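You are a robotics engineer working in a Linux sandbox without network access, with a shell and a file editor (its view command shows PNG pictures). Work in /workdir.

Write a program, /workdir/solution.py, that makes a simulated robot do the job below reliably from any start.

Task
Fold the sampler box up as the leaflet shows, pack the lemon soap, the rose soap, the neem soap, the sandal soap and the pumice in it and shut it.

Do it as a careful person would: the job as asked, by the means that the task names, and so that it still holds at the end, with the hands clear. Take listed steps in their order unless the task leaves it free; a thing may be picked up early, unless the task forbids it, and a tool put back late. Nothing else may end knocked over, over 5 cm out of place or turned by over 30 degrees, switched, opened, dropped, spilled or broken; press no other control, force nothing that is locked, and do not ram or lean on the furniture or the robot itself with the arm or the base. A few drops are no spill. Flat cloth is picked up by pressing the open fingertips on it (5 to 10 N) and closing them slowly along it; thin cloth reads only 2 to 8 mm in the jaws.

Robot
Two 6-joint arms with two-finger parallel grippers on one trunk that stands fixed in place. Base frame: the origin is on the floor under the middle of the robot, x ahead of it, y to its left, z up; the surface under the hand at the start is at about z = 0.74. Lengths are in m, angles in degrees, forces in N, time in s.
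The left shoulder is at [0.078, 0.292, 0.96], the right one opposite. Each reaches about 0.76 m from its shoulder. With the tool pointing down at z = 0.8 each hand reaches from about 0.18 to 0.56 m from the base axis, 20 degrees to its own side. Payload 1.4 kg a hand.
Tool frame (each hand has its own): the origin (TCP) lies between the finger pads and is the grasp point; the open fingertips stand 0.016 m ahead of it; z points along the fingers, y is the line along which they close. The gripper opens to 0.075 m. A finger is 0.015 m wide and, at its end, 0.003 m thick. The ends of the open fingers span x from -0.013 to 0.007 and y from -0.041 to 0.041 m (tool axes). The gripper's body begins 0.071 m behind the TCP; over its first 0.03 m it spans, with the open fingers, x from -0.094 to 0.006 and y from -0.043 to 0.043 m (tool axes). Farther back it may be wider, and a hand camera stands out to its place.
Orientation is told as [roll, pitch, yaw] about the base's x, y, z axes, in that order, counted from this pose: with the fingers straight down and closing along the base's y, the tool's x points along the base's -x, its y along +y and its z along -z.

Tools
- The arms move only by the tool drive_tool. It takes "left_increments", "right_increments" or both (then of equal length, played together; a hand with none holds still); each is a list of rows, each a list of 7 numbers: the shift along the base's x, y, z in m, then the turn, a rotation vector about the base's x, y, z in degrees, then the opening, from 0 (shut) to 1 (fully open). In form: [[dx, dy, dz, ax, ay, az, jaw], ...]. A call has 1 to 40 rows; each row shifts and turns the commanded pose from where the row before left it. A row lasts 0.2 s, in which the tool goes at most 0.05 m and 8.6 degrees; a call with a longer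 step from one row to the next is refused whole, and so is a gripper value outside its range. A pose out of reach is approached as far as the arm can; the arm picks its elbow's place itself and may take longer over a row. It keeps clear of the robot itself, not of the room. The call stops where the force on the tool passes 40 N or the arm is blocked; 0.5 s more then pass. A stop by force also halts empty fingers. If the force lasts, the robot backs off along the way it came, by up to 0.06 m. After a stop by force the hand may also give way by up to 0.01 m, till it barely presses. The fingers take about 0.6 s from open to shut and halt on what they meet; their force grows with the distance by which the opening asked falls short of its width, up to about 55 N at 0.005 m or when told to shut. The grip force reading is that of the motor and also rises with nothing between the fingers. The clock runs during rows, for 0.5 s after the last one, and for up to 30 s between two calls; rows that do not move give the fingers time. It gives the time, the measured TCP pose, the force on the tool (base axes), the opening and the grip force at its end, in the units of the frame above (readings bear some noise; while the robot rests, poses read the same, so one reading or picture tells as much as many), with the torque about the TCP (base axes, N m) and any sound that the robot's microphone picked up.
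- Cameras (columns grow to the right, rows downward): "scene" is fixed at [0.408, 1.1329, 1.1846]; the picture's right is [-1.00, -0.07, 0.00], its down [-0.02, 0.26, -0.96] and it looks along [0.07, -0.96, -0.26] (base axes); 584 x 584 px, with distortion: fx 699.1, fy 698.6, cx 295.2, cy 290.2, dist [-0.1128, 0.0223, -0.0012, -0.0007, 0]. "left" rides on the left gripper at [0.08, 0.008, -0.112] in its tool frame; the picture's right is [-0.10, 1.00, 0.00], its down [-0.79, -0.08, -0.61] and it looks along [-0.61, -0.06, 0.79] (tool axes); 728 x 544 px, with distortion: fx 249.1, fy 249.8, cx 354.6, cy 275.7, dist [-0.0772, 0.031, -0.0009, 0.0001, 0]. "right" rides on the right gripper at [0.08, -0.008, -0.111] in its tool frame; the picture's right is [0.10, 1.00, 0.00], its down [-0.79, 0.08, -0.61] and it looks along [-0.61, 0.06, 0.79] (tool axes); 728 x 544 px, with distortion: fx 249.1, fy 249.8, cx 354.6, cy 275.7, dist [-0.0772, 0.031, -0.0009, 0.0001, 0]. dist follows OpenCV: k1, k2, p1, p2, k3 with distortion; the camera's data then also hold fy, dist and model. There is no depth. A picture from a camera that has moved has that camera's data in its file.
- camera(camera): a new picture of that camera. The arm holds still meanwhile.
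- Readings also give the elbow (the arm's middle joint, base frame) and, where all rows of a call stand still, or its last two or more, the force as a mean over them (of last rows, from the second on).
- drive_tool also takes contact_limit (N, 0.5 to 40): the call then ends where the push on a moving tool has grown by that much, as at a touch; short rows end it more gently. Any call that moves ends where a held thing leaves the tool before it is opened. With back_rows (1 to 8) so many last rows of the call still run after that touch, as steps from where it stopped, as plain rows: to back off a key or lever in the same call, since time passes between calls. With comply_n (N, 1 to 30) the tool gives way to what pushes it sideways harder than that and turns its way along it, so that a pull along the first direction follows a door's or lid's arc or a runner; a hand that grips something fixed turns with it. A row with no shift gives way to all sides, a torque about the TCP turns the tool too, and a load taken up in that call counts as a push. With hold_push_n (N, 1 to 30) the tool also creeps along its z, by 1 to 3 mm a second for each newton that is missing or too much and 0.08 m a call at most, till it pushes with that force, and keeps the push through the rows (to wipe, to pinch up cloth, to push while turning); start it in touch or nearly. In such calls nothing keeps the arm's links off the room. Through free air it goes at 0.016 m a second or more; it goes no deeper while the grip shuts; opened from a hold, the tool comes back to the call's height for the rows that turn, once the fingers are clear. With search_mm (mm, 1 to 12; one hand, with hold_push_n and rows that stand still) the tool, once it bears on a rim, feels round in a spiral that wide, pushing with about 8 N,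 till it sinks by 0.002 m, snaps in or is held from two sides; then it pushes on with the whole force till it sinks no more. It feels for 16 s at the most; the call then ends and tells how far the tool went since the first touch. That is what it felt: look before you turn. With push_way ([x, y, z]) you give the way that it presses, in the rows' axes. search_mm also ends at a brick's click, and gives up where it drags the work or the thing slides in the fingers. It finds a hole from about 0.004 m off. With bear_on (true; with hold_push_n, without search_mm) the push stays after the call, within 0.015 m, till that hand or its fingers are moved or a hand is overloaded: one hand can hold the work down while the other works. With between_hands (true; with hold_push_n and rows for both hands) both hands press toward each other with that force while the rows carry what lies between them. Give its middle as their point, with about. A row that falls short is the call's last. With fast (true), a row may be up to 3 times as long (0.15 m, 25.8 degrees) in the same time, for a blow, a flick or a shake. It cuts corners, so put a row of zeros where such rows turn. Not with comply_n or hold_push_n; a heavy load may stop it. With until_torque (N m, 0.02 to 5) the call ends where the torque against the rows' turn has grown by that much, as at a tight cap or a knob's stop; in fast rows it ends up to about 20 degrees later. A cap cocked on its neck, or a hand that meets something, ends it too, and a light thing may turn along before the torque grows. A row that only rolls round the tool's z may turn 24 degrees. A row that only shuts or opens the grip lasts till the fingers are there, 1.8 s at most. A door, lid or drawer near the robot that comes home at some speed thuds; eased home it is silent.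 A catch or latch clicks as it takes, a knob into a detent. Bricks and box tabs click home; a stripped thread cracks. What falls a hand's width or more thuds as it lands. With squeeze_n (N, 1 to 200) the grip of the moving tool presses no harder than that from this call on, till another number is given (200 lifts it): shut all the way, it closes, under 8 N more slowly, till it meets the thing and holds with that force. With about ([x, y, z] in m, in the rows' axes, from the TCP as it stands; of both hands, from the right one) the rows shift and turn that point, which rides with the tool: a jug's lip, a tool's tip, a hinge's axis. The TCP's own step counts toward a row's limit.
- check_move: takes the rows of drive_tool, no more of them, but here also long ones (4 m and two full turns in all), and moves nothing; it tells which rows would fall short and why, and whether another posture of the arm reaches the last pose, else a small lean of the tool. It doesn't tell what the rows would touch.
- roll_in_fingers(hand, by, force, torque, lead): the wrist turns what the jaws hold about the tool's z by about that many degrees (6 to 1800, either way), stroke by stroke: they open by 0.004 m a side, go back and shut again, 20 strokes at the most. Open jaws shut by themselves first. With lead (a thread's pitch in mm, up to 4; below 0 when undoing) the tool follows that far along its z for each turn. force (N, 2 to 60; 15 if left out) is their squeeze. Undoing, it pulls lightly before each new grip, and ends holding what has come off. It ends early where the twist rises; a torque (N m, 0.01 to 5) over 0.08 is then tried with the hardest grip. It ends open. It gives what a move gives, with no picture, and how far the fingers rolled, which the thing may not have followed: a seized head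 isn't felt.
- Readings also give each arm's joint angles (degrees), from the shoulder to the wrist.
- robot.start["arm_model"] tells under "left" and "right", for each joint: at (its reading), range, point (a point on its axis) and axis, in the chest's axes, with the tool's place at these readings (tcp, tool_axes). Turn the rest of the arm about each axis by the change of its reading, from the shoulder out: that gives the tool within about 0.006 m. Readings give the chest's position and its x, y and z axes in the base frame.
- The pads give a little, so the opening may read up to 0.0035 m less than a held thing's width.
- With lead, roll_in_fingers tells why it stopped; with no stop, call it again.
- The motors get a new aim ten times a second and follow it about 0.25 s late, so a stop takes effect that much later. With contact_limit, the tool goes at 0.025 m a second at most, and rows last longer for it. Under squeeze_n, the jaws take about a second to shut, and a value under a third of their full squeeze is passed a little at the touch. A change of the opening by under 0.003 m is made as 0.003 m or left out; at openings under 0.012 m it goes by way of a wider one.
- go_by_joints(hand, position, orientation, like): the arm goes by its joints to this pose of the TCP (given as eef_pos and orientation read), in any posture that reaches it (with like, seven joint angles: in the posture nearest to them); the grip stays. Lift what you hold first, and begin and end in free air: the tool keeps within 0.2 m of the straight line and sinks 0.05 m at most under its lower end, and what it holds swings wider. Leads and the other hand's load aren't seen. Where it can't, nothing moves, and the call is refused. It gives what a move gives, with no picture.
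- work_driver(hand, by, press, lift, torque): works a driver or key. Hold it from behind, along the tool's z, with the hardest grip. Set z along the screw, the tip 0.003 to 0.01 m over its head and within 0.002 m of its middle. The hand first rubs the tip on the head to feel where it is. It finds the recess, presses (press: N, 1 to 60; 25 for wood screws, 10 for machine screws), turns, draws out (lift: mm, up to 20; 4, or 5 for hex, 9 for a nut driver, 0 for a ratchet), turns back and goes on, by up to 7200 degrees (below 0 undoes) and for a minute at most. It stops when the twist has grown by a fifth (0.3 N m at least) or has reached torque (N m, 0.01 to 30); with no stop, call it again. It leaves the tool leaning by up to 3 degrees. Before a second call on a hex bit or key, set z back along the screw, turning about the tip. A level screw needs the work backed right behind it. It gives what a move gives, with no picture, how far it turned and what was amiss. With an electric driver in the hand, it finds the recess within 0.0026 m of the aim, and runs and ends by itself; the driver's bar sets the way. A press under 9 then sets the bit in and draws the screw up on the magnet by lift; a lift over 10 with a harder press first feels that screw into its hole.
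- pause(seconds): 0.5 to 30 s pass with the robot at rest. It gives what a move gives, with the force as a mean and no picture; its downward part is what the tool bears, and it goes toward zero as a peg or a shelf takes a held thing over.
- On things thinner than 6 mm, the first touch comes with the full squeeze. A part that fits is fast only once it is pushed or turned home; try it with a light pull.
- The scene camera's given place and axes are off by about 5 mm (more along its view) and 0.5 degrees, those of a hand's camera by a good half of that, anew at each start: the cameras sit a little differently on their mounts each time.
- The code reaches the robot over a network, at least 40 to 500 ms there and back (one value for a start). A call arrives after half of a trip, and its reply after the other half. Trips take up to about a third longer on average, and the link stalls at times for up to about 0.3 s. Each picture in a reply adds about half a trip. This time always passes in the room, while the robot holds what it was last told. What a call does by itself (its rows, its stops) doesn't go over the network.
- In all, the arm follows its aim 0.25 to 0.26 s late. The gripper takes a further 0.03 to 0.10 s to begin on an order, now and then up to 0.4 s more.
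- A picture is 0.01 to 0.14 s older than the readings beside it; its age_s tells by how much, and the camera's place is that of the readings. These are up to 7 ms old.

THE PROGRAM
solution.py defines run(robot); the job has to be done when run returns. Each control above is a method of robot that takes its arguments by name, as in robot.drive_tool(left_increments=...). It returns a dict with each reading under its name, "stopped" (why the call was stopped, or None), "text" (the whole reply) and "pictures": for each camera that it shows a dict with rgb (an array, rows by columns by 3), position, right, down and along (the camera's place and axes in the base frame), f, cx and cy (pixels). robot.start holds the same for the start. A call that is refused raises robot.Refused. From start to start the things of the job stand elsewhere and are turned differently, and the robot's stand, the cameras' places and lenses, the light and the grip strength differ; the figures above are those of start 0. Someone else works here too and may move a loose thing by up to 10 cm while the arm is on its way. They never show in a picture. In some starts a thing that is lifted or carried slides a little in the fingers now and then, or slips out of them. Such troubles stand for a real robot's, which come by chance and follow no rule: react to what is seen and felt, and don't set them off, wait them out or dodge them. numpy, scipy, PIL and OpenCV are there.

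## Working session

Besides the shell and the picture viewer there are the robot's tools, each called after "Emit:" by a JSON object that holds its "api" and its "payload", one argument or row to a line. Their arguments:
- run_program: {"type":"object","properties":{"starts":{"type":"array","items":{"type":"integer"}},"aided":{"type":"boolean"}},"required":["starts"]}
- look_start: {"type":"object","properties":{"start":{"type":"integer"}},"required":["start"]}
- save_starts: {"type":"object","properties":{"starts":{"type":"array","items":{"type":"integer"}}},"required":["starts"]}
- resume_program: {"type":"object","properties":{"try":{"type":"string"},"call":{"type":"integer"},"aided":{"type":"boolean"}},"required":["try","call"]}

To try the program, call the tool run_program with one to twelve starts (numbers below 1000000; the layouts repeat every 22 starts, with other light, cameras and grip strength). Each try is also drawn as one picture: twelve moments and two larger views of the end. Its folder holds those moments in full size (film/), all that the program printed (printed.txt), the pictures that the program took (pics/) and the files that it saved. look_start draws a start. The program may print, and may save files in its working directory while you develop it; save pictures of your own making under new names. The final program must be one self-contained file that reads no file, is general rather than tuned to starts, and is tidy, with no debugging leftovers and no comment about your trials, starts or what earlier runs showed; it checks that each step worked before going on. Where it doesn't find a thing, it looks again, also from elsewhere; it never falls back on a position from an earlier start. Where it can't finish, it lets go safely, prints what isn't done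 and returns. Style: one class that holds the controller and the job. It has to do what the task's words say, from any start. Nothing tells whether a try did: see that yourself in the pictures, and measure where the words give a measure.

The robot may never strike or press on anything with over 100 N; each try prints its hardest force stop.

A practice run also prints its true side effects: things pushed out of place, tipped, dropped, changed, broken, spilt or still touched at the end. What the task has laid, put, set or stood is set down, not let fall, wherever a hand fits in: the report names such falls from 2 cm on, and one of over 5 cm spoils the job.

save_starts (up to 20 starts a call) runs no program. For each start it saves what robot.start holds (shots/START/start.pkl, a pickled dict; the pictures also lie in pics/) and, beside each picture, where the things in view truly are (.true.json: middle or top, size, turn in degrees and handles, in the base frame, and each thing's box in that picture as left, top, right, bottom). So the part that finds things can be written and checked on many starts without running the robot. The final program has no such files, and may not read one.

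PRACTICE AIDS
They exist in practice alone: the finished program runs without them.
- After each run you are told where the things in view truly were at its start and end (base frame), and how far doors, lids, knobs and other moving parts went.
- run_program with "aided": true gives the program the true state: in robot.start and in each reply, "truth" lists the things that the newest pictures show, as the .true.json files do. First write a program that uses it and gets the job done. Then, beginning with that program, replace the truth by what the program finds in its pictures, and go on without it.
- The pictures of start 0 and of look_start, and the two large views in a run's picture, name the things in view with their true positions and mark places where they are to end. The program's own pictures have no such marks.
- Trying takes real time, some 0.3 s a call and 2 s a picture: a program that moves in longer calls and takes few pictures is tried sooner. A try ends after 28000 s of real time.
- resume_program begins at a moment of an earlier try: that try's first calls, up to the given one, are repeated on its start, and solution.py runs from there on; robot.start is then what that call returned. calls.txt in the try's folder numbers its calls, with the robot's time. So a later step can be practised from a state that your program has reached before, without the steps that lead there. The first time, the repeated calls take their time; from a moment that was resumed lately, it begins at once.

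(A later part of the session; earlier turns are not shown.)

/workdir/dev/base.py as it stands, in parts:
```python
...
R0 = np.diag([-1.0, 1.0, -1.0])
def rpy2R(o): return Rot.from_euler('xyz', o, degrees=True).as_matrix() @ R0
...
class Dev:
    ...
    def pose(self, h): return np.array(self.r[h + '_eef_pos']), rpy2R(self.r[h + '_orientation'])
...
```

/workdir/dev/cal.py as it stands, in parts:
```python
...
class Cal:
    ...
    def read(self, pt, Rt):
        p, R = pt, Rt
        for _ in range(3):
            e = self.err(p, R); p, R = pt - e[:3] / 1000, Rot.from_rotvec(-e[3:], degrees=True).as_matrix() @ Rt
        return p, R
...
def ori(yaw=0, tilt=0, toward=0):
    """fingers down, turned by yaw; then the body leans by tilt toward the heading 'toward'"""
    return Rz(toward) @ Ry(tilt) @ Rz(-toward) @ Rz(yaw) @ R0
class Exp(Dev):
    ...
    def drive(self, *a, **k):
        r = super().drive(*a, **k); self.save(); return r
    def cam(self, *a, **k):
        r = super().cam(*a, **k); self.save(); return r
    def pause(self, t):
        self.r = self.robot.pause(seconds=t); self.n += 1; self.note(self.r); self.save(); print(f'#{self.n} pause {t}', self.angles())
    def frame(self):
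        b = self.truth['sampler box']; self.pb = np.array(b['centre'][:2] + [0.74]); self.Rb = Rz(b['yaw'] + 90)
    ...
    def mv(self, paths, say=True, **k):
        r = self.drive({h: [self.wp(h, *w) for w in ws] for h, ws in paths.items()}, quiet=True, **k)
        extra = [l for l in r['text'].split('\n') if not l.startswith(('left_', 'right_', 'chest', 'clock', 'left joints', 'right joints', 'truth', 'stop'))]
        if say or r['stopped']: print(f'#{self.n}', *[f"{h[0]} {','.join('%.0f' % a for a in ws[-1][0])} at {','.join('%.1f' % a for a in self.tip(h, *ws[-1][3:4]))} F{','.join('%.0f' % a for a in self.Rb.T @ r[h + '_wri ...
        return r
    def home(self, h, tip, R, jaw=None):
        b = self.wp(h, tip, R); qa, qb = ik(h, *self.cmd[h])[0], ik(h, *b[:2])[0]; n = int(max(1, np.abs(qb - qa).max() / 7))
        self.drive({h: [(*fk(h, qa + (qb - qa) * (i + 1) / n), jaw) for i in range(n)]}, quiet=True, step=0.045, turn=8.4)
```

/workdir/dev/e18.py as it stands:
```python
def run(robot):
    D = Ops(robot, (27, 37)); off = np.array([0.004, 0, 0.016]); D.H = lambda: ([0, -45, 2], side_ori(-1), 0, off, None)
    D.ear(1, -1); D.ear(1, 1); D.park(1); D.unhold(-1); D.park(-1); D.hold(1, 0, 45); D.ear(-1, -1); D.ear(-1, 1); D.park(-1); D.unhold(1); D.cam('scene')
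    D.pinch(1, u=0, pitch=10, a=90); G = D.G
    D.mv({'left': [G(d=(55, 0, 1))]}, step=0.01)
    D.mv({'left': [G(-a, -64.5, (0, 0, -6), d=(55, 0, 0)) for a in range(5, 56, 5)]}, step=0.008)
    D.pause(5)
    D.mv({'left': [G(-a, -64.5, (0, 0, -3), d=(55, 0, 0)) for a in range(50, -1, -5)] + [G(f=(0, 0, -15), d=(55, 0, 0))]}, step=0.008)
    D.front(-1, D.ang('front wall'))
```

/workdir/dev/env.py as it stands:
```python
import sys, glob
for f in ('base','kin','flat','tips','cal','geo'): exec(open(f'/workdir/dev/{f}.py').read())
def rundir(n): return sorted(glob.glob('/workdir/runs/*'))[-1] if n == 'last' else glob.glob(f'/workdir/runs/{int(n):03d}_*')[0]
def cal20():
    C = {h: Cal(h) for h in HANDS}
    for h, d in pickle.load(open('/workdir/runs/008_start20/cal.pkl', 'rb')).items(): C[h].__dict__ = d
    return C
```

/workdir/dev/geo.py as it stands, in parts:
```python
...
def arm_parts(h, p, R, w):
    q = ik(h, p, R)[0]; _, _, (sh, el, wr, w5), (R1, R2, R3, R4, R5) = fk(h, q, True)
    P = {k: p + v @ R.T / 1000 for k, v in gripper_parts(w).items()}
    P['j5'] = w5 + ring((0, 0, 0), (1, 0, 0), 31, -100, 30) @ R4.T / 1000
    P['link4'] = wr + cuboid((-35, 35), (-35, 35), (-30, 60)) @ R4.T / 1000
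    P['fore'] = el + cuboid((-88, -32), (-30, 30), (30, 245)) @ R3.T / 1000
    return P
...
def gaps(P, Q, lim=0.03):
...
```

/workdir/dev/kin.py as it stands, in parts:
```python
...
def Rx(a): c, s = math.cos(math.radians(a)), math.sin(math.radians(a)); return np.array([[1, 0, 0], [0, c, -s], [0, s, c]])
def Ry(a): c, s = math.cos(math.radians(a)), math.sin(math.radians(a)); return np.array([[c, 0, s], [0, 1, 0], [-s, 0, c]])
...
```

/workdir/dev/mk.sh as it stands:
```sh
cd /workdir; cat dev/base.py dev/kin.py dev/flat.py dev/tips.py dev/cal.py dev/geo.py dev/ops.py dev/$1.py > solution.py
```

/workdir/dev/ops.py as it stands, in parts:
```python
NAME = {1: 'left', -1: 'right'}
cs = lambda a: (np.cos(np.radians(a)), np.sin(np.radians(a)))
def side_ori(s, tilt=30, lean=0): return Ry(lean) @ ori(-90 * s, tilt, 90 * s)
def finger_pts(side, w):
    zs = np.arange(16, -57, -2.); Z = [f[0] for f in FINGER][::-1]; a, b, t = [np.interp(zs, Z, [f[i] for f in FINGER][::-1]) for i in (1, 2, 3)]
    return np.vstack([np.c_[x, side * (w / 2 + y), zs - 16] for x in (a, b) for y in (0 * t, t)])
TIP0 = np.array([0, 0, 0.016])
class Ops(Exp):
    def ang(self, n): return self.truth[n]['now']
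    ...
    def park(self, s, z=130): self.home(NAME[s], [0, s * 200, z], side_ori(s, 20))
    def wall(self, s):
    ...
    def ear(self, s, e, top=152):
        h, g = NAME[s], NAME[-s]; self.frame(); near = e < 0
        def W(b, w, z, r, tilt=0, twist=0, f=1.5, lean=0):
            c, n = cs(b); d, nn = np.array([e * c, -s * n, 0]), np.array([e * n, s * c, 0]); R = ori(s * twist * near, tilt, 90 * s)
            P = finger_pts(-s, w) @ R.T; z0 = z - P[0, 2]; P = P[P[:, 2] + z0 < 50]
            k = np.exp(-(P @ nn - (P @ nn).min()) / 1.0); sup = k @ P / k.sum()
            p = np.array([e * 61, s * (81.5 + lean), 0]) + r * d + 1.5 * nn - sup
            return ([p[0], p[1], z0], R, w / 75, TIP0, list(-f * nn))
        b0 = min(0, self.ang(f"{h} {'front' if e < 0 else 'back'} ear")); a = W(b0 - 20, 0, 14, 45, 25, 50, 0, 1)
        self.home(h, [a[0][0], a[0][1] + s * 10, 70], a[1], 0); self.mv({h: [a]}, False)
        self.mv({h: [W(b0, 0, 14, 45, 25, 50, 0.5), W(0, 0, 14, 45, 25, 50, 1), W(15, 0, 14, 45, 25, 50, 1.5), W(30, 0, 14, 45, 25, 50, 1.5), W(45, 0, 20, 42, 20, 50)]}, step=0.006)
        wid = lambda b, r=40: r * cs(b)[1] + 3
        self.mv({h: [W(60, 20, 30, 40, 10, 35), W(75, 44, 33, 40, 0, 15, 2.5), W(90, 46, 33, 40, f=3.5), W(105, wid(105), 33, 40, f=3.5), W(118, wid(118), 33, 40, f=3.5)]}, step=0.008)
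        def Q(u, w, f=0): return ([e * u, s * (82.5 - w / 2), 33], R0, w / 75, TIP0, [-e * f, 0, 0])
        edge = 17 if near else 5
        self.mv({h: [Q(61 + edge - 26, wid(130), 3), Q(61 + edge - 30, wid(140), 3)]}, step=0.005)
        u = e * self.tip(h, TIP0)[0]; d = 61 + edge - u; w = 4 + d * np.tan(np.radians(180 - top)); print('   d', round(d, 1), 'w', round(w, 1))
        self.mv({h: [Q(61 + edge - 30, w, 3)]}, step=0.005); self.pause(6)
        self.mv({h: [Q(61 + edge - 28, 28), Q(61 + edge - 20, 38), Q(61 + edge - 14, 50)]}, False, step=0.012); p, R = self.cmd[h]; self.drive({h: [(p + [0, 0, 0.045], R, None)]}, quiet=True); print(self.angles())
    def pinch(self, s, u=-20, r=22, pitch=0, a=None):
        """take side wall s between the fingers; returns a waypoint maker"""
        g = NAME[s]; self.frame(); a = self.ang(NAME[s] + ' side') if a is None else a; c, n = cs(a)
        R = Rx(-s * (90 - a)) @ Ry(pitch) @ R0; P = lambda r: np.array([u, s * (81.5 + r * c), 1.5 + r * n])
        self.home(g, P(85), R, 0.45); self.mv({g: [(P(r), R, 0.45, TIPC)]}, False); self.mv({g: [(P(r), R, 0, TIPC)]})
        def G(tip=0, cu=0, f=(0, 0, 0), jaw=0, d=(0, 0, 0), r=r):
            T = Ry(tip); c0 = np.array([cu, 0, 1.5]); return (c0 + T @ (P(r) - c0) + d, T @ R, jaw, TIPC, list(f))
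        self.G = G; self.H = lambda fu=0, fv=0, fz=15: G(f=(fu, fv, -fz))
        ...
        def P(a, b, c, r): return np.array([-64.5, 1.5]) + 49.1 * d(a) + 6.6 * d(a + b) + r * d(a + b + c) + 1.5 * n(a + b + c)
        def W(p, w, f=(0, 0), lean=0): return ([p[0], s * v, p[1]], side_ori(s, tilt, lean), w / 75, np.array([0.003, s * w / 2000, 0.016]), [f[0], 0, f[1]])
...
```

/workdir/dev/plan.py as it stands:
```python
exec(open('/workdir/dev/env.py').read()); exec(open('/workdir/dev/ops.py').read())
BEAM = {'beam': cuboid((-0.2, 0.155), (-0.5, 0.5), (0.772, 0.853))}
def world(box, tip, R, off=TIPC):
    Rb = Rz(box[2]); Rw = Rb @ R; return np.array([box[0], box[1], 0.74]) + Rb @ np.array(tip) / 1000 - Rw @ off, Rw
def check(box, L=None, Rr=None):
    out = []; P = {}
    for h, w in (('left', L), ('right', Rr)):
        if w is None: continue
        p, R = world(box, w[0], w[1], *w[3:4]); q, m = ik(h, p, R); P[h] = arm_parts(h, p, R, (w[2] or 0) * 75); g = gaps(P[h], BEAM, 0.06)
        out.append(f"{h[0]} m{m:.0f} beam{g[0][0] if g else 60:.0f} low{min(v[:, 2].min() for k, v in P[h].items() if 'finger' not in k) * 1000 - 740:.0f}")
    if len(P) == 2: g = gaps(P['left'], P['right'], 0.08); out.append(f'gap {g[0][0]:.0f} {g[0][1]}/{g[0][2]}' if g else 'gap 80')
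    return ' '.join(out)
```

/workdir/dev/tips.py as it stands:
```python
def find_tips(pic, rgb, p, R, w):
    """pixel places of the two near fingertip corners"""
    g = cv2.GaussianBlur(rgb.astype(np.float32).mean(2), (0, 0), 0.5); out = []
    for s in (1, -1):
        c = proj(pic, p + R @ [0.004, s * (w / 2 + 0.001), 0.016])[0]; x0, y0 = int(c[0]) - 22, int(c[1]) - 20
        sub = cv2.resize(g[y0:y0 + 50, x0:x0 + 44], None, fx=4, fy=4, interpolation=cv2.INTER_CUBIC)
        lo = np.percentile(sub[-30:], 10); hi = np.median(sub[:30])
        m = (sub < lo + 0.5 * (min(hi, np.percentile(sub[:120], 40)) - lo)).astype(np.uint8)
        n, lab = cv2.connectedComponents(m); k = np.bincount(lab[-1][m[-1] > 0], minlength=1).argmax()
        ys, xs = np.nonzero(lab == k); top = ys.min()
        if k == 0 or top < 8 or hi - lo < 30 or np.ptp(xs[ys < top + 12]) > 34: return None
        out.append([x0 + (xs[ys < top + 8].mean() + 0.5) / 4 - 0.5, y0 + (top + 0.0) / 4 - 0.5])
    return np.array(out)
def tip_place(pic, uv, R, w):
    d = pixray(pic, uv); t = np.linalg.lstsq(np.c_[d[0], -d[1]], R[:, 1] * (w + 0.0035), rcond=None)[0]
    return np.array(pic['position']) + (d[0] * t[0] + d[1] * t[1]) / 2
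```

Emit:
{"api": "resume_program", "payload": {
  "try": "027_start20",
  "call": 37,
  "aided": true
}}

```text
start 20: the program ran to its end; ended at 236 s after 63 calls; force stops 0; side effects: sampler left side is still touched; picture: runs/030_start20/film.png
truly, at the start (base frame, m): sampler box middle [0.349, -0.086, 0.741], turned -91.0 degrees; lemon soap middle [0.315, 0.197, 0.749], turned 10.0 degrees; sampler box inside top [0.35, -0.086, 0.743], turned -91.0 degrees; rose soap middle [0.394, -0.285, 0.749], turned 177.0 degrees; neem soap middle [0.589, 0.128, 0.749], turned 51.0 degrees; sandal soap middle [0.283, -0.295, 0.749], turned -59.0 degrees; pumice middle [0.36, 0.101, 0.749], turned -167.0 degrees; sampler box right side middle [0.347, -0.192, 0.741], turned to -0.0 degrees (shut 90.0, open 0.0); sampler box left front ear middle [0.26, 0.022, 0.741], turned to -0.0 degrees (shut 90.0, open 0.0); sampler box left side middle [0.35, 0.021, 0.741], turned to -0.0 degrees (shut 90.0, open 0.0); sampler box right front ear middle [0.257, -0.19, 0.741], turned to -0.0 degrees (shut 90.0, open 0.0); sampler box right back ear middle [0.436, -0.193, 0.741], turned to 0.0 degrees (shut 90.0, open 0.0); sampler box front wall middle [0.259, -0.084, 0.741], turned to -0.0 degrees (shut 90.0, open 0.0); sampler box back wall middle [0.438, -0.087, 0.741], turned to -0.0 degrees (shut 90.0, open 0.0); sampler box wall top middle [0.232, -0.084, 0.741], turned to -0.0 degrees (shut 90.0, open 0.0); sampler box inner wall middle [0.204, -0.083, 0.741], turned to 0.0 degrees (shut 90.0, open 0.0)
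truly, at the end (base frame, m): sampler box middle [0.359, -0.08, 0.788], turned -91.0 degrees; lemon soap middle [0.315, 0.197, 0.749], turned 10.0 degrees; sampler box inside top [0.359, -0.08, 0.79], turned -91.0 degrees; rose soap middle [0.394, -0.285, 0.749], turned 177.0 degrees; neem soap middle [0.589, 0.128, 0.749], turned 51.0 degrees; sandal soap middle [0.283, -0.295, 0.749], turned -59.0 degrees; pumice middle [0.36, 0.101, 0.749], turned -167.0 degrees; sampler box left side middle [0.342, 0.002, 0.805], turned to 90.1 degrees (shut 90.0, open 0.0); sampler box left front ear middle [0.3, -0.027, 0.762], turned to 92.9 degrees (shut 90.0, open 0.0); sampler box left back ear middle [0.395, -0.022, 0.859], turned to 56.8 degrees (shut 90.0, open 0.0); sampler box inner wall middle [0.234, -0.078, 0.742], turned to -0.0 degrees (shut 90.0, open 0.0); sampler box front wall middle [0.289, -0.079, 0.741], turned to 45.8 degrees (shut 90.0, open 0.0); sampler box right front ear middle [0.297, -0.132, 0.762], turned to 90.1 degrees (shut 90.0, open 0.0); sampler box back wall middle [0.421, -0.081, 0.852], turned to -0.7 degrees (shut 90.0, open 0.0); sampler box wall top middle [0.261, -0.078, 0.742], turned to 0.7 degrees (shut 90.0, open 0.0); sampler box right side middle [0.34, -0.162, 0.805], turned to 88.4 degrees (shut 90.0, open 0.0)
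truly, parts that move: sampler box right side turns from 90 (shut) to 0 (open) degrees: -0 at the start, -0 to 158.5 on the way, 88.4 at the end; sampler box left front ear turns from 90 (shut) to 0 (open) degrees: -0 at the start, -51.2 to 159.5 on the way, 92.9 at the end; sampler box left side turns from 90 (shut) to 0 (open) degrees: -0 at the start, -0 to 152.6 on the way, 90.1 at the end; sampler box right front ear turns from 90 (shut) to 0 (open) degrees: -0 at the start, -71 to 154.3 on the way, 90.1 at the end; sampler box right back ear turns from 90 (shut) to 0 (open) degrees: 0 at the start, -70.9 to 103.4 on the way, 60.4 at the end; sampler box front wall turns from 90 (shut) to 0 (open) degrees: -0 at the start, -0 to 45.9 on the way, 45.8 at the end; sampler box back wall turns from 90 (shut) to 0 (open) degrees: -0 at the start, -0.7 to 0.1 on the way, -0.7 at the end; sampler box wall top turns from 90 (shut) to 0 (open) degrees: -0 at the start, -0 to 0.7 on the way, 0.7 at the end
```

```bash
cd /workdir; cat $(ls -d runs/* | tail -1)/log.txt | cut -c1-200 | sed 's/B\[[^]]*\] //'
```

```text
#40 l -96,51,22 at -95.4,50.8,22.7 F-2,1,0   -91 t0 LFE=45 LS=90 RBE=-39 RFE=-39 RS=94
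#41 l -64,65,33 at -72.1,72.3,35.6 F-5,1,2   -91 t0 LFE=100 LS=92 RBE=-39 RFE=-39 RS=94
#42 l -48,68,33 at -58.1,71.4,35.4 F-6,1,3   -91 t0 LFE=126 LS=92 RBE=-39 RFE=-39 RS=94
   d 19.9 w 14.6
#43 l -48,75,33 at -48.7,74.4,33.5 F-1,-2,1   -91 t0 LFE=159 LS=94 RBE=-39 RFE=-39 RS=94
#44 pause 6 -91 t0 LFE=160 LS=94 RBE=-39 RFE=-39 RS=94
-91 t0 LFE=94 LS=90 RBE=-39 RFE=-39 RS=94
#49 l 96,54,20 at 95.3,53.2,19.1 F-0,2,-1   -91 t0 LBE=46 LS=90 RBE=-39 RFE=-39 RS=94
#50 l 48,65,33 at 57.0,68.0,32.6 F7,-1,3   -89 t0 LBE=93 LFE=94 LS=83 RBE=-39 RFE=-39 RS=93
#51 l 36,68,33 at 46.8,68.7,32.0 F7,-2,4   -85 t0 LBE=96 LFE=94 LS=92 RBE=-39 RFE=-39 RS=92
   d 19.2 w 14.2
#52 l 36,75,33 at 44.4,76.5,31.9 F5,-0,3   -84 t0 LBE=97 LFE=94 LS=91 RBE=-39 RFE=-39 RS=91
#53 pause 6 -83 t0 LBE=98 LFE=94 LS=91 RBE=-39 RFE=-39 RS=91
-83 t0 LBE=57 LFE=94 LS=91 RBE=-39 RFE=-39 RS=91
#61 l 0,45,2 at -2.6,48.0,-1.8 F-0,2,19   -83 t0 LBE=57 LFE=94 LS=91 RBE=-39 RS=91
#64 r -96,-51,22 at -95.0,-49.8,22.6 F-0,-2,0   -83 t0 LBE=57 LFE=94 LS=91 RFE=48 RS=91
#65 r -64,-65,33 at -72.9,-70.9,35.9 F-4,-0,3   -84 t0 LBE=57 LFE=94 LS=91 RFE=97 RS=92 WT=1
#66 r -48,-68,33 at -46.8,-68.7,33.9 F-3,0,1   -84 t0 LBE=57 LFE=94 LS=91 RFE=138 RS=92 WT=1
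   d 31.2 w 20.6
#67 r -48,-72,33 at -43.5,-72.9,33.7 F-1,1,0   -84 t0 LBE=57 LFE=94 LS=91 RBE=-39 RFE=154 RS=93 WT=1
#68 pause 6 -84 t0 LBE=57 LFE=94 LS=91 RBE=-39 RFE=154 RS=93 WT=1
-84 t0 LBE=57 LFE=94 LS=91 RFE=91 RS=92 WT=1
#73 r 96,-54,20 at 94.7,-53.7,19.0 F2,-1,-1   -84 t0 LBE=57 LFE=94 LS=91 RBE=49 RS=92
#74 r 48,-65,33 at 57.6,-69.0,31.6 F4,-0,4   -86 t0 LBE=57 LFE=94 LS=91 RBE=95 RFE=91 RS=85
#75 r 36,-68,33 at 46.4,-72.4,31.8 F7,-1,2   -90 t0 LBE=57 LFE=94 LS=91 RBE=100 RFE=91 RS=92
   d 19.6 w 14.4
#76 r 36,-75,33 at 43.9,-80.6,31.5 F5,-1,1   -91 t0 LBE=57 LFE=94 LS=91 RBE=103 RFE=91 RS=92
#77 pause 6 -91 t0 LBE=57 LFE=94 LS=91 RBE=103 RFE=91 RS=92
-91 t0 LBE=57 LFE=94 LS=91 RBE=60 RFE=91 RS=88 WT=1
#85 l 0,82,24 at -0.6,80.7,23.4 F-2,0,-0   -91 t0 LBE=57 LFE=94 LS=90 RBE=60 RFE=91 RS=88 WT=1
#86 l 55,82,24 at 53.9,79.9,24.2 F-3,2,-1   -91 t1 LBE=57 LFE=94 LS=89 RBE=60 RFE=91 RS=88 WT=1
#87 l 9,82,67 at 13.6,82.0,61.1 F0,1,7  left hand out of reach, approached as far as the arm can: row 19 (row 19: the arm would meet the robot's body; short by 0.004 m and 2.0 degrees) B[359, -80, 788
#88 pause 5 -91 t46 BW=-1 FW=46 LBE=57 LFE=93 LS=90 RFE=90 RS=88 WT=1
#89 l 55,82,24 at 13.6,82.0,61.2 F1,-0,6  left hand out of reach, approached as far as the arm can: row 1 (row 1: the arm would meet the robot's body; short by 0.005 m and 3.0 degrees) B[359, -80, 788
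#92 r -121,-42,76 at -154.5,-44.5,87.4 F0,0,0  right hand out of reach, approached as far as the arm can: row 1 (row 1: the arm would meet the other arm; short by 0.005 m and 1.0 degrees) B[359, -80, 
#93 r -68,-42,90 at -154.6,-44.4,87.4 F0,1,0  right hand out of reach, approached as far as the arm can: row 1 (row 1: the arm would meet the other arm; short by 0.005 m and 1.0 degrees) B[359, -80, 7
#94 r -26,-42,55 at -138.6,-44.3,88.5 F-0,0,1  right hand out of reach, approached as far as the arm can: row 1 (row 1: the arm would meet the other arm; short by 0.005 m and 1.0 degrees) B[359, -80, 
#95 r -26,-42,52 at -138.3,-44.8,88.4 F-1,-1,-0  right hand out of reach, approached as far as the arm can: row 1 (row 1: the arm would meet the other arm; short by 0.004 m and 0.0 degrees) B[359, -80
#96 r -30,-42,33 at -135.3,-44.8,88.6 F-1,-1,0  right hand out of reach, approached as far as the arm can: row 1 (row 1: the arm would meet the other arm; short by 0.004 m and 0.0 degrees) B[359, -80,
#97 r -48,-42,19 at -144.8,-43.7,87.7 F-0,1,-0  right hand out of reach, approached as far as the arm can: row 1 (row 1: the arm would meet the other arm; short by 0.004 m and 0.0 degrees) B[359, -80,
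#98 r -61,-42,20 at -154.4,-43.9,87.3 F-0,-0,0  right hand out of reach, approached as far as the arm can: row 1 (row 1: the arm would meet the other arm; short by 0.029 m and 1.0 degrees) B[359, -80,
0.0154 chest axes: [[1.0, 0.0, 0.0], [0.0, 1.0, 0.0], [0.0, 0.0, 1.0]]
#99 r -61,-42,90 at -154.4,-43.9,87.3 F-0,0,-0  right hand out of reach, approached as far as the arm can: row 1 (row 1: the arm would meet the other arm; short by 0.028 m and 1.0 degrees) B[359, -80,
```

```bash
cd /workdir; python3 - <<'EOF'
exec(open('/workdir/dev/plan.py').read())
for run,n in ((30,87),(27,83),(25,88),(23,90)):
    cmd,jaw,truth,r=pickle.loads(pickle.load(open(rundir(run)+'/states.pkl','rb'))[n])
    p,R=np.array(r['left_eef_pos']),rpy2R(r['left_orientation']); P=arm_parts('left',p,R,3)
    print(p,r['left_orientation'],r['left_joint angles'],gaps(P,BEAM,0.08)[:2],P['cam'].min(0),P['cam'].max(0))
EOF
cat runs/030_start20/calls.txt | sed -n 85,90p | cut -c1-200
```

```text
[ 0.322  -0.0152  0.822 ] [-2.4, -36.8, -4.1] [56.8, 24.4, 0.0, 116.6, 12.7, 116.8, 45.6] [(np.float64(12.7), 'cam', 'beam'), (np.float64(40.2), 'boom', 'beam')] [ 0.1598 -0.0203  0.8427] [0.2051 0.0198 0.8859]
[ 0.3236 -0.0098  0.8203] [-7.3, -45.7, -6.9] [57.2, 20.3, 0.0, 130.0, -8.8, 117.7, 37.4] [(np.float64(2.4), 'cam', 'beam'), (np.float64(29.0), 'boom', 'beam')] [0.1574 0.0005 0.8171] [0.2064 0.0444 0.8625]
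[ 0.3212 -0.0014  0.8193] [-14.4, -51.5, -9.6] [55.1, 17.9, 0.0, 142.0, -29.5, 111.5, 28.5] [(np.float64(3.3), 'cam', 'beam'), (np.float64(29.1), 'boom', 'beam')] [0.1583 0.0277 0.7988] [0.2107 0.0752 0.8459]
[ 0.2952 -0.003   0.8061] [-18.5, -26.9, -8.5] [49.3, 19.5, 0.0, 129.7, -1.3, 92.3, 35.7] [(np.float64(5.4), 'cam', 'beam'), (np.float64(33.4), 'boom', 'beam')] [0.15   0.0288 0.842 ] [0.1979 0.0771 0.8911]
85 212.8 s drive_tool
86 214.6 s drive_tool
87 219.0 s drive_tool
88 224.5 s pause
89 225.3 s drive_tool
90 227.3 s drive_tool
```

```bash
cd /workdir; python3 - <<'EOF'
s=open('/workdir/dev/ops.py').read()
s=s.replace("W(75, 44, 33, 40, 0, 15, 2.5), W(90, 46, 33, 40, f=3.5), W(105, wid(105), 33, 40, f=3.5), W(118, wid(118), 33, 40, f=3.5)]","W(75, 52, 33, 40, 0, 15, 2), W(90, 58, 33, 40, f=2.5), W(105, 56, 33, 40, f=2.5), W(118, 48, 33, 40, f=2.5)]")
s=s.replace("[e * u, s * (82.5 - w / 2), 33]","[e * u, s * (82 - w / 2), 33]")
open('/workdir/dev/ops.py','w').write(s)
s=open('/workdir/dev/e18.py').read()
s=s.replace("(27, 37)","(30, 46)").replace("D.ear(1, -1); ","").replace("d=(55, 0, 0)) for a in range(5, 56, 5)","d=(55 + a * 0.6, 0, 0)) for a in range(5, 56, 5)").replace("d=(55, 0, 0)) for a in range(50, -1, -5)","d=(55 + a * 0.6, 0, 0)) for a in range(50, -1, -5)").replace("u=0, pitch=10","u=5, pitch=5")
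s=s.replace("    D.front","    if D.truth['sampler box']['tilt'] < 5: D.front")
open('/workdir/dev/e18.py','w').write(s)
EOF
sed -i 's/^        r = self.drive({h: \[self.wp(h, \*w) for w in ws\] for h, ws in paths.items()}, quiet=True, \*\*k)/&\n        if "out of reach" in r["text"] and not getattr(self, "lax", 0): print(self.n, r["text"][r["text"].index("out of reach") - 12:][:200], self.angles()); raise SystemExit/' dev/cal.py; sed -i 's/raise SystemExit/raise StopIteration/' dev/cal.py
sh dev/mk.sh e18
```

```text
(no output)
```

Emit:
{"api": "resume_program", "payload": {
  "try": "030_start20",
  "call": 46,
  "aided": true
}}

```text
start 20: the program ran to its end; ended at 251 s after 54 calls; force stops 0; side effects: sampler left side is still touched; picture: runs/031_start20/film.png
truly, at the start (base frame, m): sampler box middle [0.349, -0.086, 0.741], turned -91.0 degrees; lemon soap middle [0.315, 0.197, 0.749], turned 10.0 degrees; sampler box inside top [0.35, -0.086, 0.743], turned -91.0 degrees; rose soap middle [0.394, -0.285, 0.749], turned 177.0 degrees; neem soap middle [0.589, 0.128, 0.749], turned 51.0 degrees; sandal soap middle [0.283, -0.295, 0.749], turned -59.0 degrees; pumice middle [0.36, 0.101, 0.749], turned -167.0 degrees; sampler box right side middle [0.347, -0.192, 0.741], turned to -0.0 degrees (shut 90.0, open 0.0); sampler box left front ear middle [0.26, 0.022, 0.741], turned to -0.0 degrees (shut 90.0, open 0.0); sampler box left side middle [0.35, 0.021, 0.741], turned to -0.0 degrees (shut 90.0, open 0.0); sampler box right front ear middle [0.257, -0.19, 0.741], turned to -0.0 degrees (shut 90.0, open 0.0); sampler box right back ear middle [0.436, -0.193, 0.741], turned to 0.0 degrees (shut 90.0, open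 0.0); sampler box front wall middle [0.259, -0.084, 0.741], turned to -0.0 degrees (shut 90.0, open 0.0); sampler box back wall middle [0.438, -0.087, 0.741], turned to -0.0 degrees (shut 90.0, open 0.0); sampler box wall top middle [0.232, -0.084, 0.741], turned to -0.0 degrees (shut 90.0, open 0.0); sampler box inner wall middle [0.204, -0.083, 0.741], turned to 0.0 degrees (shut 90.0, open 0.0)
truly, at the end (base frame, m): sampler box middle [0.406, -0.083, 0.741], turned -92.0 degrees; lemon soap middle [0.315, 0.197, 0.749], turned 10.0 degrees; sampler box inside top [0.408, -0.084, 0.743], turned -92.0 degrees; rose soap middle [0.394, -0.285, 0.749], turned 177.0 degrees; neem soap middle [0.589, 0.128, 0.749], turned 51.0 degrees; sandal soap middle [0.283, -0.295, 0.749], turned -59.0 degrees; pumice middle [0.36, 0.101, 0.749], turned -167.0 degrees; sampler box left side middle [0.409, -0.002, 0.766], turned to 90.5 degrees (shut 90.0, open 0.0); sampler box inner wall middle [0.332, -0.081, 0.802], turned to 34.3 degrees (shut 90.0, open 0.0); sampler box left back ear middle [0.47, -0.032, 0.766], turned to 88.2 degrees (shut 90.0, open 0.0); sampler box left front ear middle [0.347, -0.029, 0.766], turned to 89.5 degrees (shut 90.0, open 0.0); sampler box right front ear middle [0.343, -0.133, 0.766], turned to 89.3 degrees (shut 90.0, open 0.0); sampler box wall top middle [0.312, -0.08, 0.783], turned to 54.2 degrees (shut 90.0, open 0.0); sampler box front wall middle [0.326, -0.081, 0.761], turned to 51.5 degrees (shut 90.0, open 0.0); sampler box right side middle [0.403, -0.165, 0.766], turned to 90.4 degrees (shut 90.0, open 0.0); sampler box back wall middle [0.496, -0.087, 0.743], turned to 2.7 degrees (shut 90.0, open 0.0)
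truly, parts that move: sampler box right side turns from 90 (shut) to 0 (open) degrees: -0 at the start, -0 to 93.7 on the way, 90.4 at the end; sampler box left front ear turns from 90 (shut) to 0 (open) degrees: -0 at the start, -25 to 159.5 on the way, 89.5 at the end; sampler box left side turns from 90 (shut) to 0 (open) degrees: -0 at the start, -0 to 93.9 on the way, 90.5 at the end; sampler box right front ear turns from 90 (shut) to 0 (open) degrees: -0 at the start, -39.2 to 153.3 on the way, 89.3 at the end; sampler box right back ear turns from 90 (shut) to 0 (open) degrees: 0 at the start, -39.2 to 153.4 on the way, 90.3 at the end; sampler box front wall turns from 90 (shut) to 0 (open) degrees: -0 at the start, -0 to 90.6 on the way, 51.5 at the end; sampler box back wall turns from 90 (shut) to 0 (open) degrees: -0 at the start, -1 to 4.6 on the way, 2.7 at the end; sampler box wall top turns from 90 (shut) to 0 (open) degrees: -0 at the start, -0 to 98.3 on the way, 54.2 at the end
```

```bash
cd /workdir; cat $(ls -d runs/* | tail -1)/log.txt | cut -c1-200 | sed 's/B\[[^]]*\] //'
```

```text
#49 l 96,54,20 at 95.2,53.3,19.3 F-1,2,1   -91 t0 LBE=46 LS=90 RBE=-39 RFE=-39 RS=94
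#50 l 48,70,33 at 42.7,73.9,31.8 F3,-2,0   -91 t0 LBE=125 LFE=94 LS=81 RBE=-39 RFE=-39 RS=94
#51 l 36,68,33 at 28.7,68.6,32.3 F2,-1,0   -91 t0 LBE=146 LFE=94 LS=88 RBE=-39 RFE=-39 RS=94
   d 37.3 w 23.8
#52 l 36,70,33 at 27.6,71.1,31.9 F1,-1,-0   -91 t0 LBE=152 LFE=94 LS=88 RBE=-39 RFE=-39 RS=94
#53 pause 6 -91 t0 LBE=152 LFE=94 LS=88 RBE=-39 RFE=-39 RS=94
-91 t0 LBE=89 LFE=94 LS=90 RBE=-39 RFE=-39 RS=94
#61 l 0,45,2 at -3.9,48.3,-1.6 F1,1,19   -91 t0 LBE=88 LFE=94 LS=90 RFE=-39 RS=94
#64 r -96,-51,22 at -95.5,-51.2,22.9 F-1,-1,-2   -91 t0 LBE=88 LFE=94 LS=90 RFE=45 RS=93
#65 r -64,-70,33 at -74.9,-76.9,36.4 F-3,-1,3   -92 t0 LBE=88 LFE=94 LS=90 RFE=95 RS=92
#66 r -48,-68,33 at -47.1,-67.7,34.6 F-2,-0,-0   -92 t0 LBE=88 LFE=94 LS=90 RFE=139 RS=92
   d 30.9 w 20.4
#67 r -48,-72,33 at -41.9,-71.6,33.4 F0,-0,0   -92 t0 LBE=88 LFE=94 LS=90 RBE=-39 RFE=153 RS=92
#68 pause 6 -92 t0 LBE=88 LFE=94 LS=90 RBE=-39 RFE=153 RS=92
-92 t0 LBE=88 LFE=94 LS=90 RFE=90 RS=90
#73 r 96,-54,20 at 94.2,-52.9,19.7 F4,-1,-2   -92 t0 LBE=88 LFE=94 LS=90 RBE=50 RS=90
#74 r 48,-70,33 at 41.7,-73.5,32.1 F3,-1,-0   -92 t0 LBE=88 LFE=94 LS=90 RBE=126 RFE=90 RS=84
#75 r 36,-68,33 at 28.2,-69.7,32.3 F1,0,-1   -92 t0 LBE=88 LFE=94 LS=90 RBE=147 RFE=90 RS=90
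   d 37.8 w 24.1
#76 r 36,-70,33 at 26.1,-72.5,32.9 F1,-1,-1   -92 t0 LBE=88 LFE=94 LS=90 RBE=152 RFE=90 RS=90
#77 pause 6 -92 t0 LBE=88 LFE=94 LS=90 RBE=153 RFE=90 RS=92
-92 t0 LBE=88 LFE=94 LS=90 RBE=91 RFE=90 RS=90
#85 l 5,82,24 at 3.9,81.5,23.7 F0,-0,0   -92 t0 LBE=88 LFE=94 LS=90 RBE=91 RFE=90 RS=90
#86 l 60,82,24 at 55.9,80.9,24.9 F-4,0,-1   -92 t1 LBE=88 LFE=94 LS=90 RBE=90 RFE=90 RS=90
#87 l 45,82,71 at 33.3,83.1,62.0 F-3,-1,10   -94 t42 BW=-1 FW=42 LBE=88 LFE=93 LS=91 RBE=90 RFE=89 RS=90 WT=1
#88 pause 5 -94 t41 BW=-1 FW=41 LBE=88 LFE=93 LS=91 RBE=90 RFE=89 RS=90 WT=1
#89 l 60,82,24 at 61.4,83.1,23.5 F-2,-1,15   -92 t4 BW=5 FW=20 LBE=88 LFE=93 LS=90 RBE=90 RFE=89 RS=90 WT=1
#92 r -121,-42,76 at -119.1,-39.9,76.9 F-2,2,-2   -92 t2 BW=4 FW=50 IW=6 LBE=88 LFE=93 LS=92 RFE=89 RS=90 WT=7
#93 r -68,-42,90 at -65.9,-41.3,91.4 F-0,0,-0   -92 t2 BW=4 FW=82 IW=6 LBE=88 LFE=93 LS=90 RFE=89 RS=90 WT=7
#94 r -26,-42,55 at -28.1,-42.7,53.4 F-1,-1,4   -91 t0 FW=91 IW=11 LBE=88 LFE=93 LS=91 RBE=90 RFE=93 RS=90 WT=78
#95 r -26,-42,52 at -28.8,-43.6,47.3 F-0,2,4   -91 t0 FW=91 IW=10 LBE=88 LFE=93 LS=91 RBE=90 RFE=92 RS=90 WT=90
#96 r -30,-42,33 at -33.2,-41.1,33.4 F1,-1,5   -91 t0 FW=90 IW=32 LBE=88 LFE=93 LS=91 RBE=90 RFE=90 RS=90 WT=98
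#97 r -48,-42,19 at -41.8,-38.9,22.8 F1,-1,6   -91 t0 FW=89 IW=60 LBE=88 LFE=90 LS=91 RBE=90 RFE=90 RS=90 WT=97
#98 r -61,-42,20 at -52.9,-39.0,22.0 F0,1,6   -91 t0 FW=89 IW=72 LBE=88 LFE=90 LS=91 RBE=90 RFE=90 RS=90 WT=90
0.0178 chest axes: [[1.0, 0.0, 0.0002], [0.0, 1.0, 0.0], [-0.0002, 0.0, 1.0]]
#99 r -61,-42,90 at -62.3,-41.2,89.0 F1,-0,0   -92 t0 BW=3 FW=52 IW=34 LBE=88 LFE=90 LS=90 RFE=89 RS=90 WT=54
```

```bash
cd /workdir
cat > dev/e19.py <<'EOF'
def run(robot):
    D = Ops(robot, (31, 97)); h = 'right'; s = -1; v = 42; off = np.array([0.003, 0, 0.016]); R = side_ori(s, 23)
    def say(): print('    w', D.r[h + '_gripper_width'], 'grip', D.r[h + '_grip_force'], [l for l in D.r['text'].split('\n') if 'sound' in l or 'click' in l or 'hear' in l])
    D.mv({h: [([-54, s * v, 20], R, 0.42, off), ([-54, s * v, 11], R, 0.42, off)]}, step=0.004); say()
    for f in (15, 30, 200):
        D.mv({h: [([-58, s * v, 11], R, 0, off)]}, squeeze_n=f); say()
    D.pause(1); say()
    D.mv({h: [([-61.2, s * v, 11], R, 0.4, off), ([-61.2, s * v, 90], R, 0.4, off)]}); say(); D.cam(h)
EOF
sh dev/mk.sh e19
```

```text
(no output)
```

Emit:
{"api": "resume_program", "payload": {
  "try": "031_start20",
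  "call": 97,
  "aided": true
}}

```text
start 20: the program ran to its end; ended at 257 s after 7 calls; force stops 0; side effects: sampler left side is still touched; picture: runs/032_start20/film.png
truly, at the start (base frame, m): sampler box middle [0.349, -0.086, 0.741], turned -91.0 degrees; lemon soap middle [0.315, 0.197, 0.749], turned 10.0 degrees; sampler box inside top [0.35, -0.086, 0.743], turned -91.0 degrees; rose soap middle [0.394, -0.285, 0.749], turned 177.0 degrees; neem soap middle [0.589, 0.128, 0.749], turned 51.0 degrees; sandal soap middle [0.283, -0.295, 0.749], turned -59.0 degrees; pumice middle [0.36, 0.101, 0.749], turned -167.0 degrees; sampler box right side middle [0.347, -0.192, 0.741], turned to -0.0 degrees (shut 90.0, open 0.0); sampler box left front ear middle [0.26, 0.022, 0.741], turned to -0.0 degrees (shut 90.0, open 0.0); sampler box left side middle [0.35, 0.021, 0.741], turned to -0.0 degrees (shut 90.0, open 0.0); sampler box right front ear middle [0.257, -0.19, 0.741], turned to -0.0 degrees (shut 90.0, open 0.0); sampler box right back ear middle [0.436, -0.193, 0.741], turned to 0.0 degrees (shut 90.0, open 0.0); sampler box front wall middle [0.259, -0.084, 0.741], turned to -0.0 degrees (shut 90.0, open 0.0); sampler box back wall middle [0.438, -0.087, 0.741], turned to -0.0 degrees (shut 90.0, open 0.0); sampler box wall top middle [0.232, -0.084, 0.741], turned to -0.0 degrees (shut 90.0, open 0.0); sampler box inner wall middle [0.204, -0.083, 0.741], turned to 0.0 degrees (shut 90.0, open 0.0)
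truly, at the end (base frame, m): sampler box middle [0.408, -0.084, 0.741], turned -91.0 degrees; lemon soap middle [0.315, 0.197, 0.749], turned 10.0 degrees; sampler box inside top [0.41, -0.084, 0.743], turned -91.0 degrees; rose soap middle [0.394, -0.285, 0.749], turned 177.0 degrees; neem soap middle [0.589, 0.128, 0.749], turned 51.0 degrees; sandal soap middle [0.283, -0.295, 0.749], turned -59.0 degrees; pumice middle [0.36, 0.101, 0.749], turned -167.0 degrees; sampler box left side middle [0.409, -0.003, 0.766], turned to 90.6 degrees (shut 90.0, open 0.0); sampler box left back ear middle [0.471, -0.032, 0.766], turned to 88.2 degrees (shut 90.0, open 0.0); sampler box wall top middle [0.346, -0.083, 0.792], turned to 69.8 degrees (shut 90.0, open 0.0); sampler box left front ear middle [0.347, -0.031, 0.766], turned to 89.6 degrees (shut 90.0, open 0.0); sampler box right front ear middle [0.345, -0.135, 0.766], turned to 89.6 degrees (shut 90.0, open 0.0); sampler box inner wall middle [0.35, -0.083, 0.769], turned to 108.5 degrees (shut 90.0, open 0.0); sampler box front wall middle [0.343, -0.083, 0.766], turned to 89.8 degrees (shut 90.0, open 0.0); sampler box right side middle [0.406, -0.166, 0.766], turned to 90.4 degrees (shut 90.0, open 0.0); sampler box back wall middle [0.497, -0.086, 0.743], turned to 2.9 degrees (shut 90.0, open 0.0)
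truly, parts that move: sampler box right side turns from 90 (shut) to 0 (open) degrees: -0 at the start, -0 to 93.7 on the way, 90.4 at the end; sampler box left front ear turns from 90 (shut) to 0 (open) degrees: -0 at the start, -0 to 93.9 on the way, 89.6 at the end; sampler box left side turns from 90 (shut) to 0 (open) degrees: -0 at the start, -0 to 91.5 on the way, 90.6 at the end; sampler box right front ear turns from 90 (shut) to 0 (open) degrees: -0 at the start, -39.2 to 153.3 on the way, 89.6 at the end; sampler box right back ear turns from 90 (shut) to 0 (open) degrees: 0 at the start, -39.2 to 153.4 on the way, 90.3 at the end; sampler box front wall turns from 90 (shut) to 0 (open) degrees: -0 at the start, -0 to 90.6 on the way, 89.8 at the end; sampler box back wall turns from 90 (shut) to 0 (open) degrees: -0 at the start, -1 to 4.6 on the way, 2.9 at the end; sampler box wall top turns from 90 (shut) to 0 (open) degrees: -0 at the start, -0 to 98.3 on the way, 69.8 at the end
```

```bash
cd /workdir; cat $(ls -d runs/* | tail -1)/log.txt | cut -c1-200 | sed 's/B\[[^]]*\] //'
```

```text
#98 r -54,-42,11 at -51.3,-39.0,12.0 F1,-0,4   -91 t0 BW=3 FW=88 IW=54 LBE=88 LFE=90 LS=91 RBE=90 RFE=90 RS=90 WT=97
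    w 0.0312 grip 0.0 []
#99 r -58,-42,11 at -55.4,-38.1,11.1 F1,1,0   -91 t0 BW=3 FW=89 IW=66 LBE=88 LFE=90 LS=91 RBE=90 RFE=90 RS=90 WT=94
    w 0.0231 grip 11.1 []
#100 r -58,-42,11 at -59.1,-39.5,10.7 F-2,0,4   -91 t0 BW=3 FW=90 IW=106 LBE=88 LFE=90 LS=91 RBE=90 RFE=90 RS=90 WT=69
    w 0.0123 grip 14.3 []
#101 r -58,-42,11 at -61.0,-40.0,10.8 F0,2,3   -91 t0 BW=3 FW=90 IW=110 LBE=88 LFE=90 LS=90 RBE=90 RFE=90 RS=90 WT=70
    w 0.0086 grip 52.3 []
#102 pause 1 -91 t0 BW=3 FW=90 IW=110 LBE=88 LFE=90 LS=90 RBE=90 RFE=90 RS=90 WT=70
    w 0.0086 grip 51.9 []
#103 r -61,-42,90 at -62.2,-40.7,89.3 F0,-1,0   -91 t0 BW=3 FW=90 IW=108 LBE=88 LFE=90 LS=91 RBE=90 RFE=90 RS=90 WT=70
    w 0.0306 grip 0.0 []
```

```bash
cd /workdir; python3 - <<'EOF'
exec(open('/workdir/dev/env.py').read())
st=pickle.load(open(rundir('last')+'/states.pkl','rb'))
for n in (99,100,101,102,103):
    r=pickle.loads(st[n])[3]; print(n,[k for k in r if not k.startswith(('left','right','chest'))],[l[:150] for l in r['text'].split('\n') if not l.startswith(('left_','right_','chest','clock'))])
print([t for t in r['truth'] if 'inner' in t['name'] or 'top' in t['name']])
im=cv2.rotate(cv2.imread(rundir('last')+'/c104_right.jpg'),cv2.ROTATE_180)[200:544,200:640]; cv2.imwrite('v/a.png',cv2.resize(im,None,fx=2,fy=2,interpolation=cv2.INTER_CUBIC))
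EOF
```

```text
99 ['stopped', 'text', 'clock', 'truth'] ["right joints allow a turn about the tool's z of: [190.0, -50.0]"]
100 ['stopped', 'text', 'clock', 'truth'] ["right joints allow a turn about the tool's z of: [190.0, -50.0]"]
101 ['stopped', 'text', 'clock', 'truth'] ["right joints allow a turn about the tool's z of: [190.0, -50.0]"]
102 ['stopped', 'text', 'clock', 'truth'] []
103 ['stopped', 'text', 'clock', 'truth'] ["right joints allow a turn about the tool's z of: [190.0, -50.0]"]
[{'name': 'sampler box wall top', 'centre': [0.346, -0.083, 0.792], 'moves': 'turns', 'axis': [0.02, 1.0, 0.0], 'pivot': [0.343, -0.083, 0.791], 'now': 69.8, 'shut_open': [90.0, 0.0]}, {'name': 'sampler box inner wall', 'centre': [0.35, -0.083, 0.769], 'handles': [[0.351, -0.083, 0.753]], 'moves': 'turns', 'axis': [0.02, 1.0, 0.0], 'pivot': [0.349, -0.083, 0.793], 'now': 108.5, 'shut_open': [90.0, 0.0]}]
```

View /workdir/v/a.png

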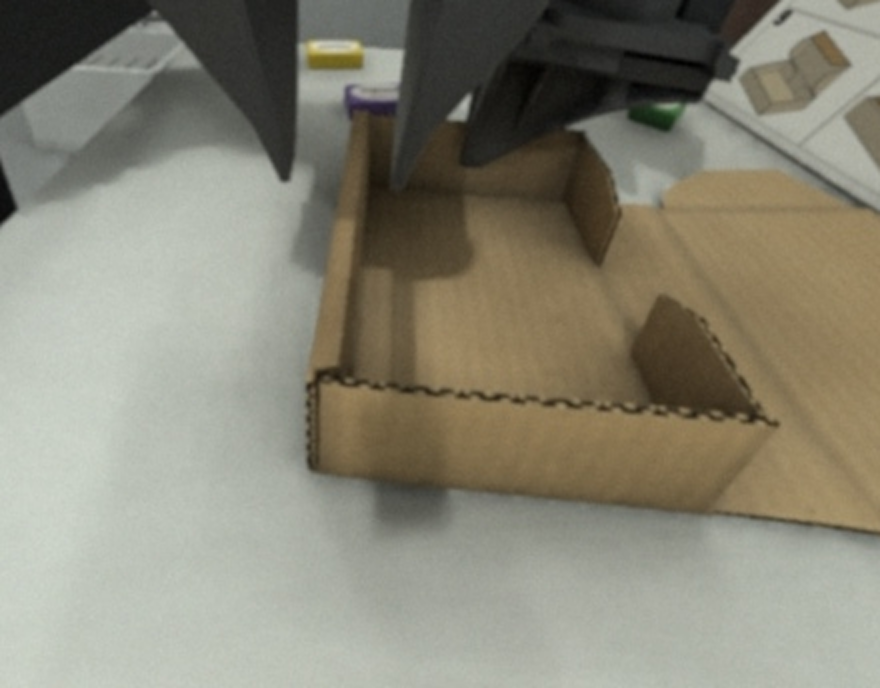

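```bash
cd /workdir
cat >> dev/ops.py <<'EOF'
    def sounds(self): return [l for l in self.r['text'].split('\n') if not l.startswith(('left', 'right', 'chest', 'clock'))]
    def seat(self, s, v=35, tilt=20):
        h = NAME[s]; self.frame(); R = side_ori(s, tilt); off = np.array([0.003, 0, 0.016]); W = lambda z, f=0: ([-59.5, s * v, z], R, 0, off, [0, 0, -f])
        self.mv({h: [W(75), W(58)]}, False); self.mv({h: [W(52, 18)]}, step=0.003); print(self.sounds()); self.mv({h: [W(90)]})
    def letgo(self, s, up=0.06):
        g = NAME[s]; p, R = self.pose(g); self.drive({g: [(p, R, 0.45), (p, R, 0.45), (p + [0, 0, up], R, 0.45)]}, quiet=True)
    def under(self, s, a, R, r=122, v=100, edge=117.3, f=1.5, gap=0, c0=(64.5, 1.5)):
        """closed finger against the underside of a panel at angle a"""
        c, n = cs(a); d, nn = np.array([c, 0, n]), np.array([-n, 0, c]); P = np.vstack([finger_pts(1, 0), finger_pts(-1, 0)]) @ R.T
        P = P[v + s * P[:, 1] < edge]; k = np.exp((P @ nn - (P @ nn).max()) / 0.7); sup = k @ P / k.sum()
        p = np.array([c0[0], 0, c0[1]]) + r * d - (1.5 + gap) * nn - sup
        return ([p[0], s * v, p[2]], R, 0, TIP0, list(f * nn))
    def back(self, s):
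        h, g = NAME[s], NAME[-s]; G = self.G; T = lambda p, t=50: Ry(p) @ ori(0, t, 90 * s)
        self.mv({g: [G(-a, -66, (0, 0, -2)) for a in (6, 12, 17)]}, step=0.01)
        w = self.under(s, 22, T(-15), f=0); self.home(h, [w[0][0], s * 165, 110], w[1], 0); self.mv({h: [([w[0][0], s * 150, w[0][2]], *w[1:]), w]})
        self.mv({g: [G(-10, -66, (0, 0, -3)), G(-5, -66, (0, 0, -4)), G(f=(0, 0, -12))]}, step=0.01)
        self.mv({h: [self.under(s, a, T(-15)) for a in (30, 40, 50, 60)]}, step=0.012)
        self.mv({h: [self.under(s, a, T(-10)) for a in (70, 80, 90, 98)]}, step=0.012); self.pause(4)
        w = self.under(s, 45, T(-15), f=0)
        self.mv({h: [self.under(s, a, T(-10), f=0) for a in (80, 60)] + [w, ([w[0][0], s * 150, w[0][2] + 30], *w[1:])]}, step=0.02)
    def lidframe(self):
        a, b = self.ang('back wall'), self.ang('back wall') + self.ang('lid'); return np.array([64.5 + 49.2 * cs(a)[0], 0, 1.5 + 49.2 * cs(a)[1]]), Ry(-b)
    def wing(self, s, top=110, at=75):
        h = NAME[s]; self.frame(); o, L = self.lidframe()
        def W(gam, w, out=0, r=4):
            Rl = Rx(-s * (90 - gam)) @ R0; c, n = cs(gam); d, nn = np.array([0, s * c, n]), np.array([0, -s * n, c])
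            return (o + L @ (np.array([at, s * 77, 0]) + (r + out) * d + 1.5 * nn), L @ Rl, w / 75, np.array([-0.002, -s * w / 2000, 0.016]))
        a = W(50, 50, 55); self.home(h, a[0], a[1], a[2]); self.mv({h: [a, W(50, 50)]}); self.cam('scene')
        self.mv({h: [W(50, 30), W(55, 15), W(60, 0)]}, step=0.004)
        self.mv({h: [W(g, 0) for g in np.linspace(70, top, 5)]}, turn=4); self.pause(5); self.cam('scene')
        self.mv({h: [W(90, 0), W(80, 30), W(80, 40, 60)]})
EOF
cat > dev/e20.py <<'EOF'
def run(robot):
    D = Ops(robot, (32, 103)); D.letgo(1); D.park(1); D.seat(-1); D.park(-1)
    D.pinch(1, u=-10, r=18, pitch=-5, a=85); D.mv({'left': [D.G(d=(-45, 0, 1))]}, step=0.01); D.frame()
    D.back(-1); D.cam('scene'); D.cam('right'); print(D.truth['lid'], D.truth['lid flap'])
    D.wing(-1)
EOF
sh dev/mk.sh e20
```

```text
(no output)
```

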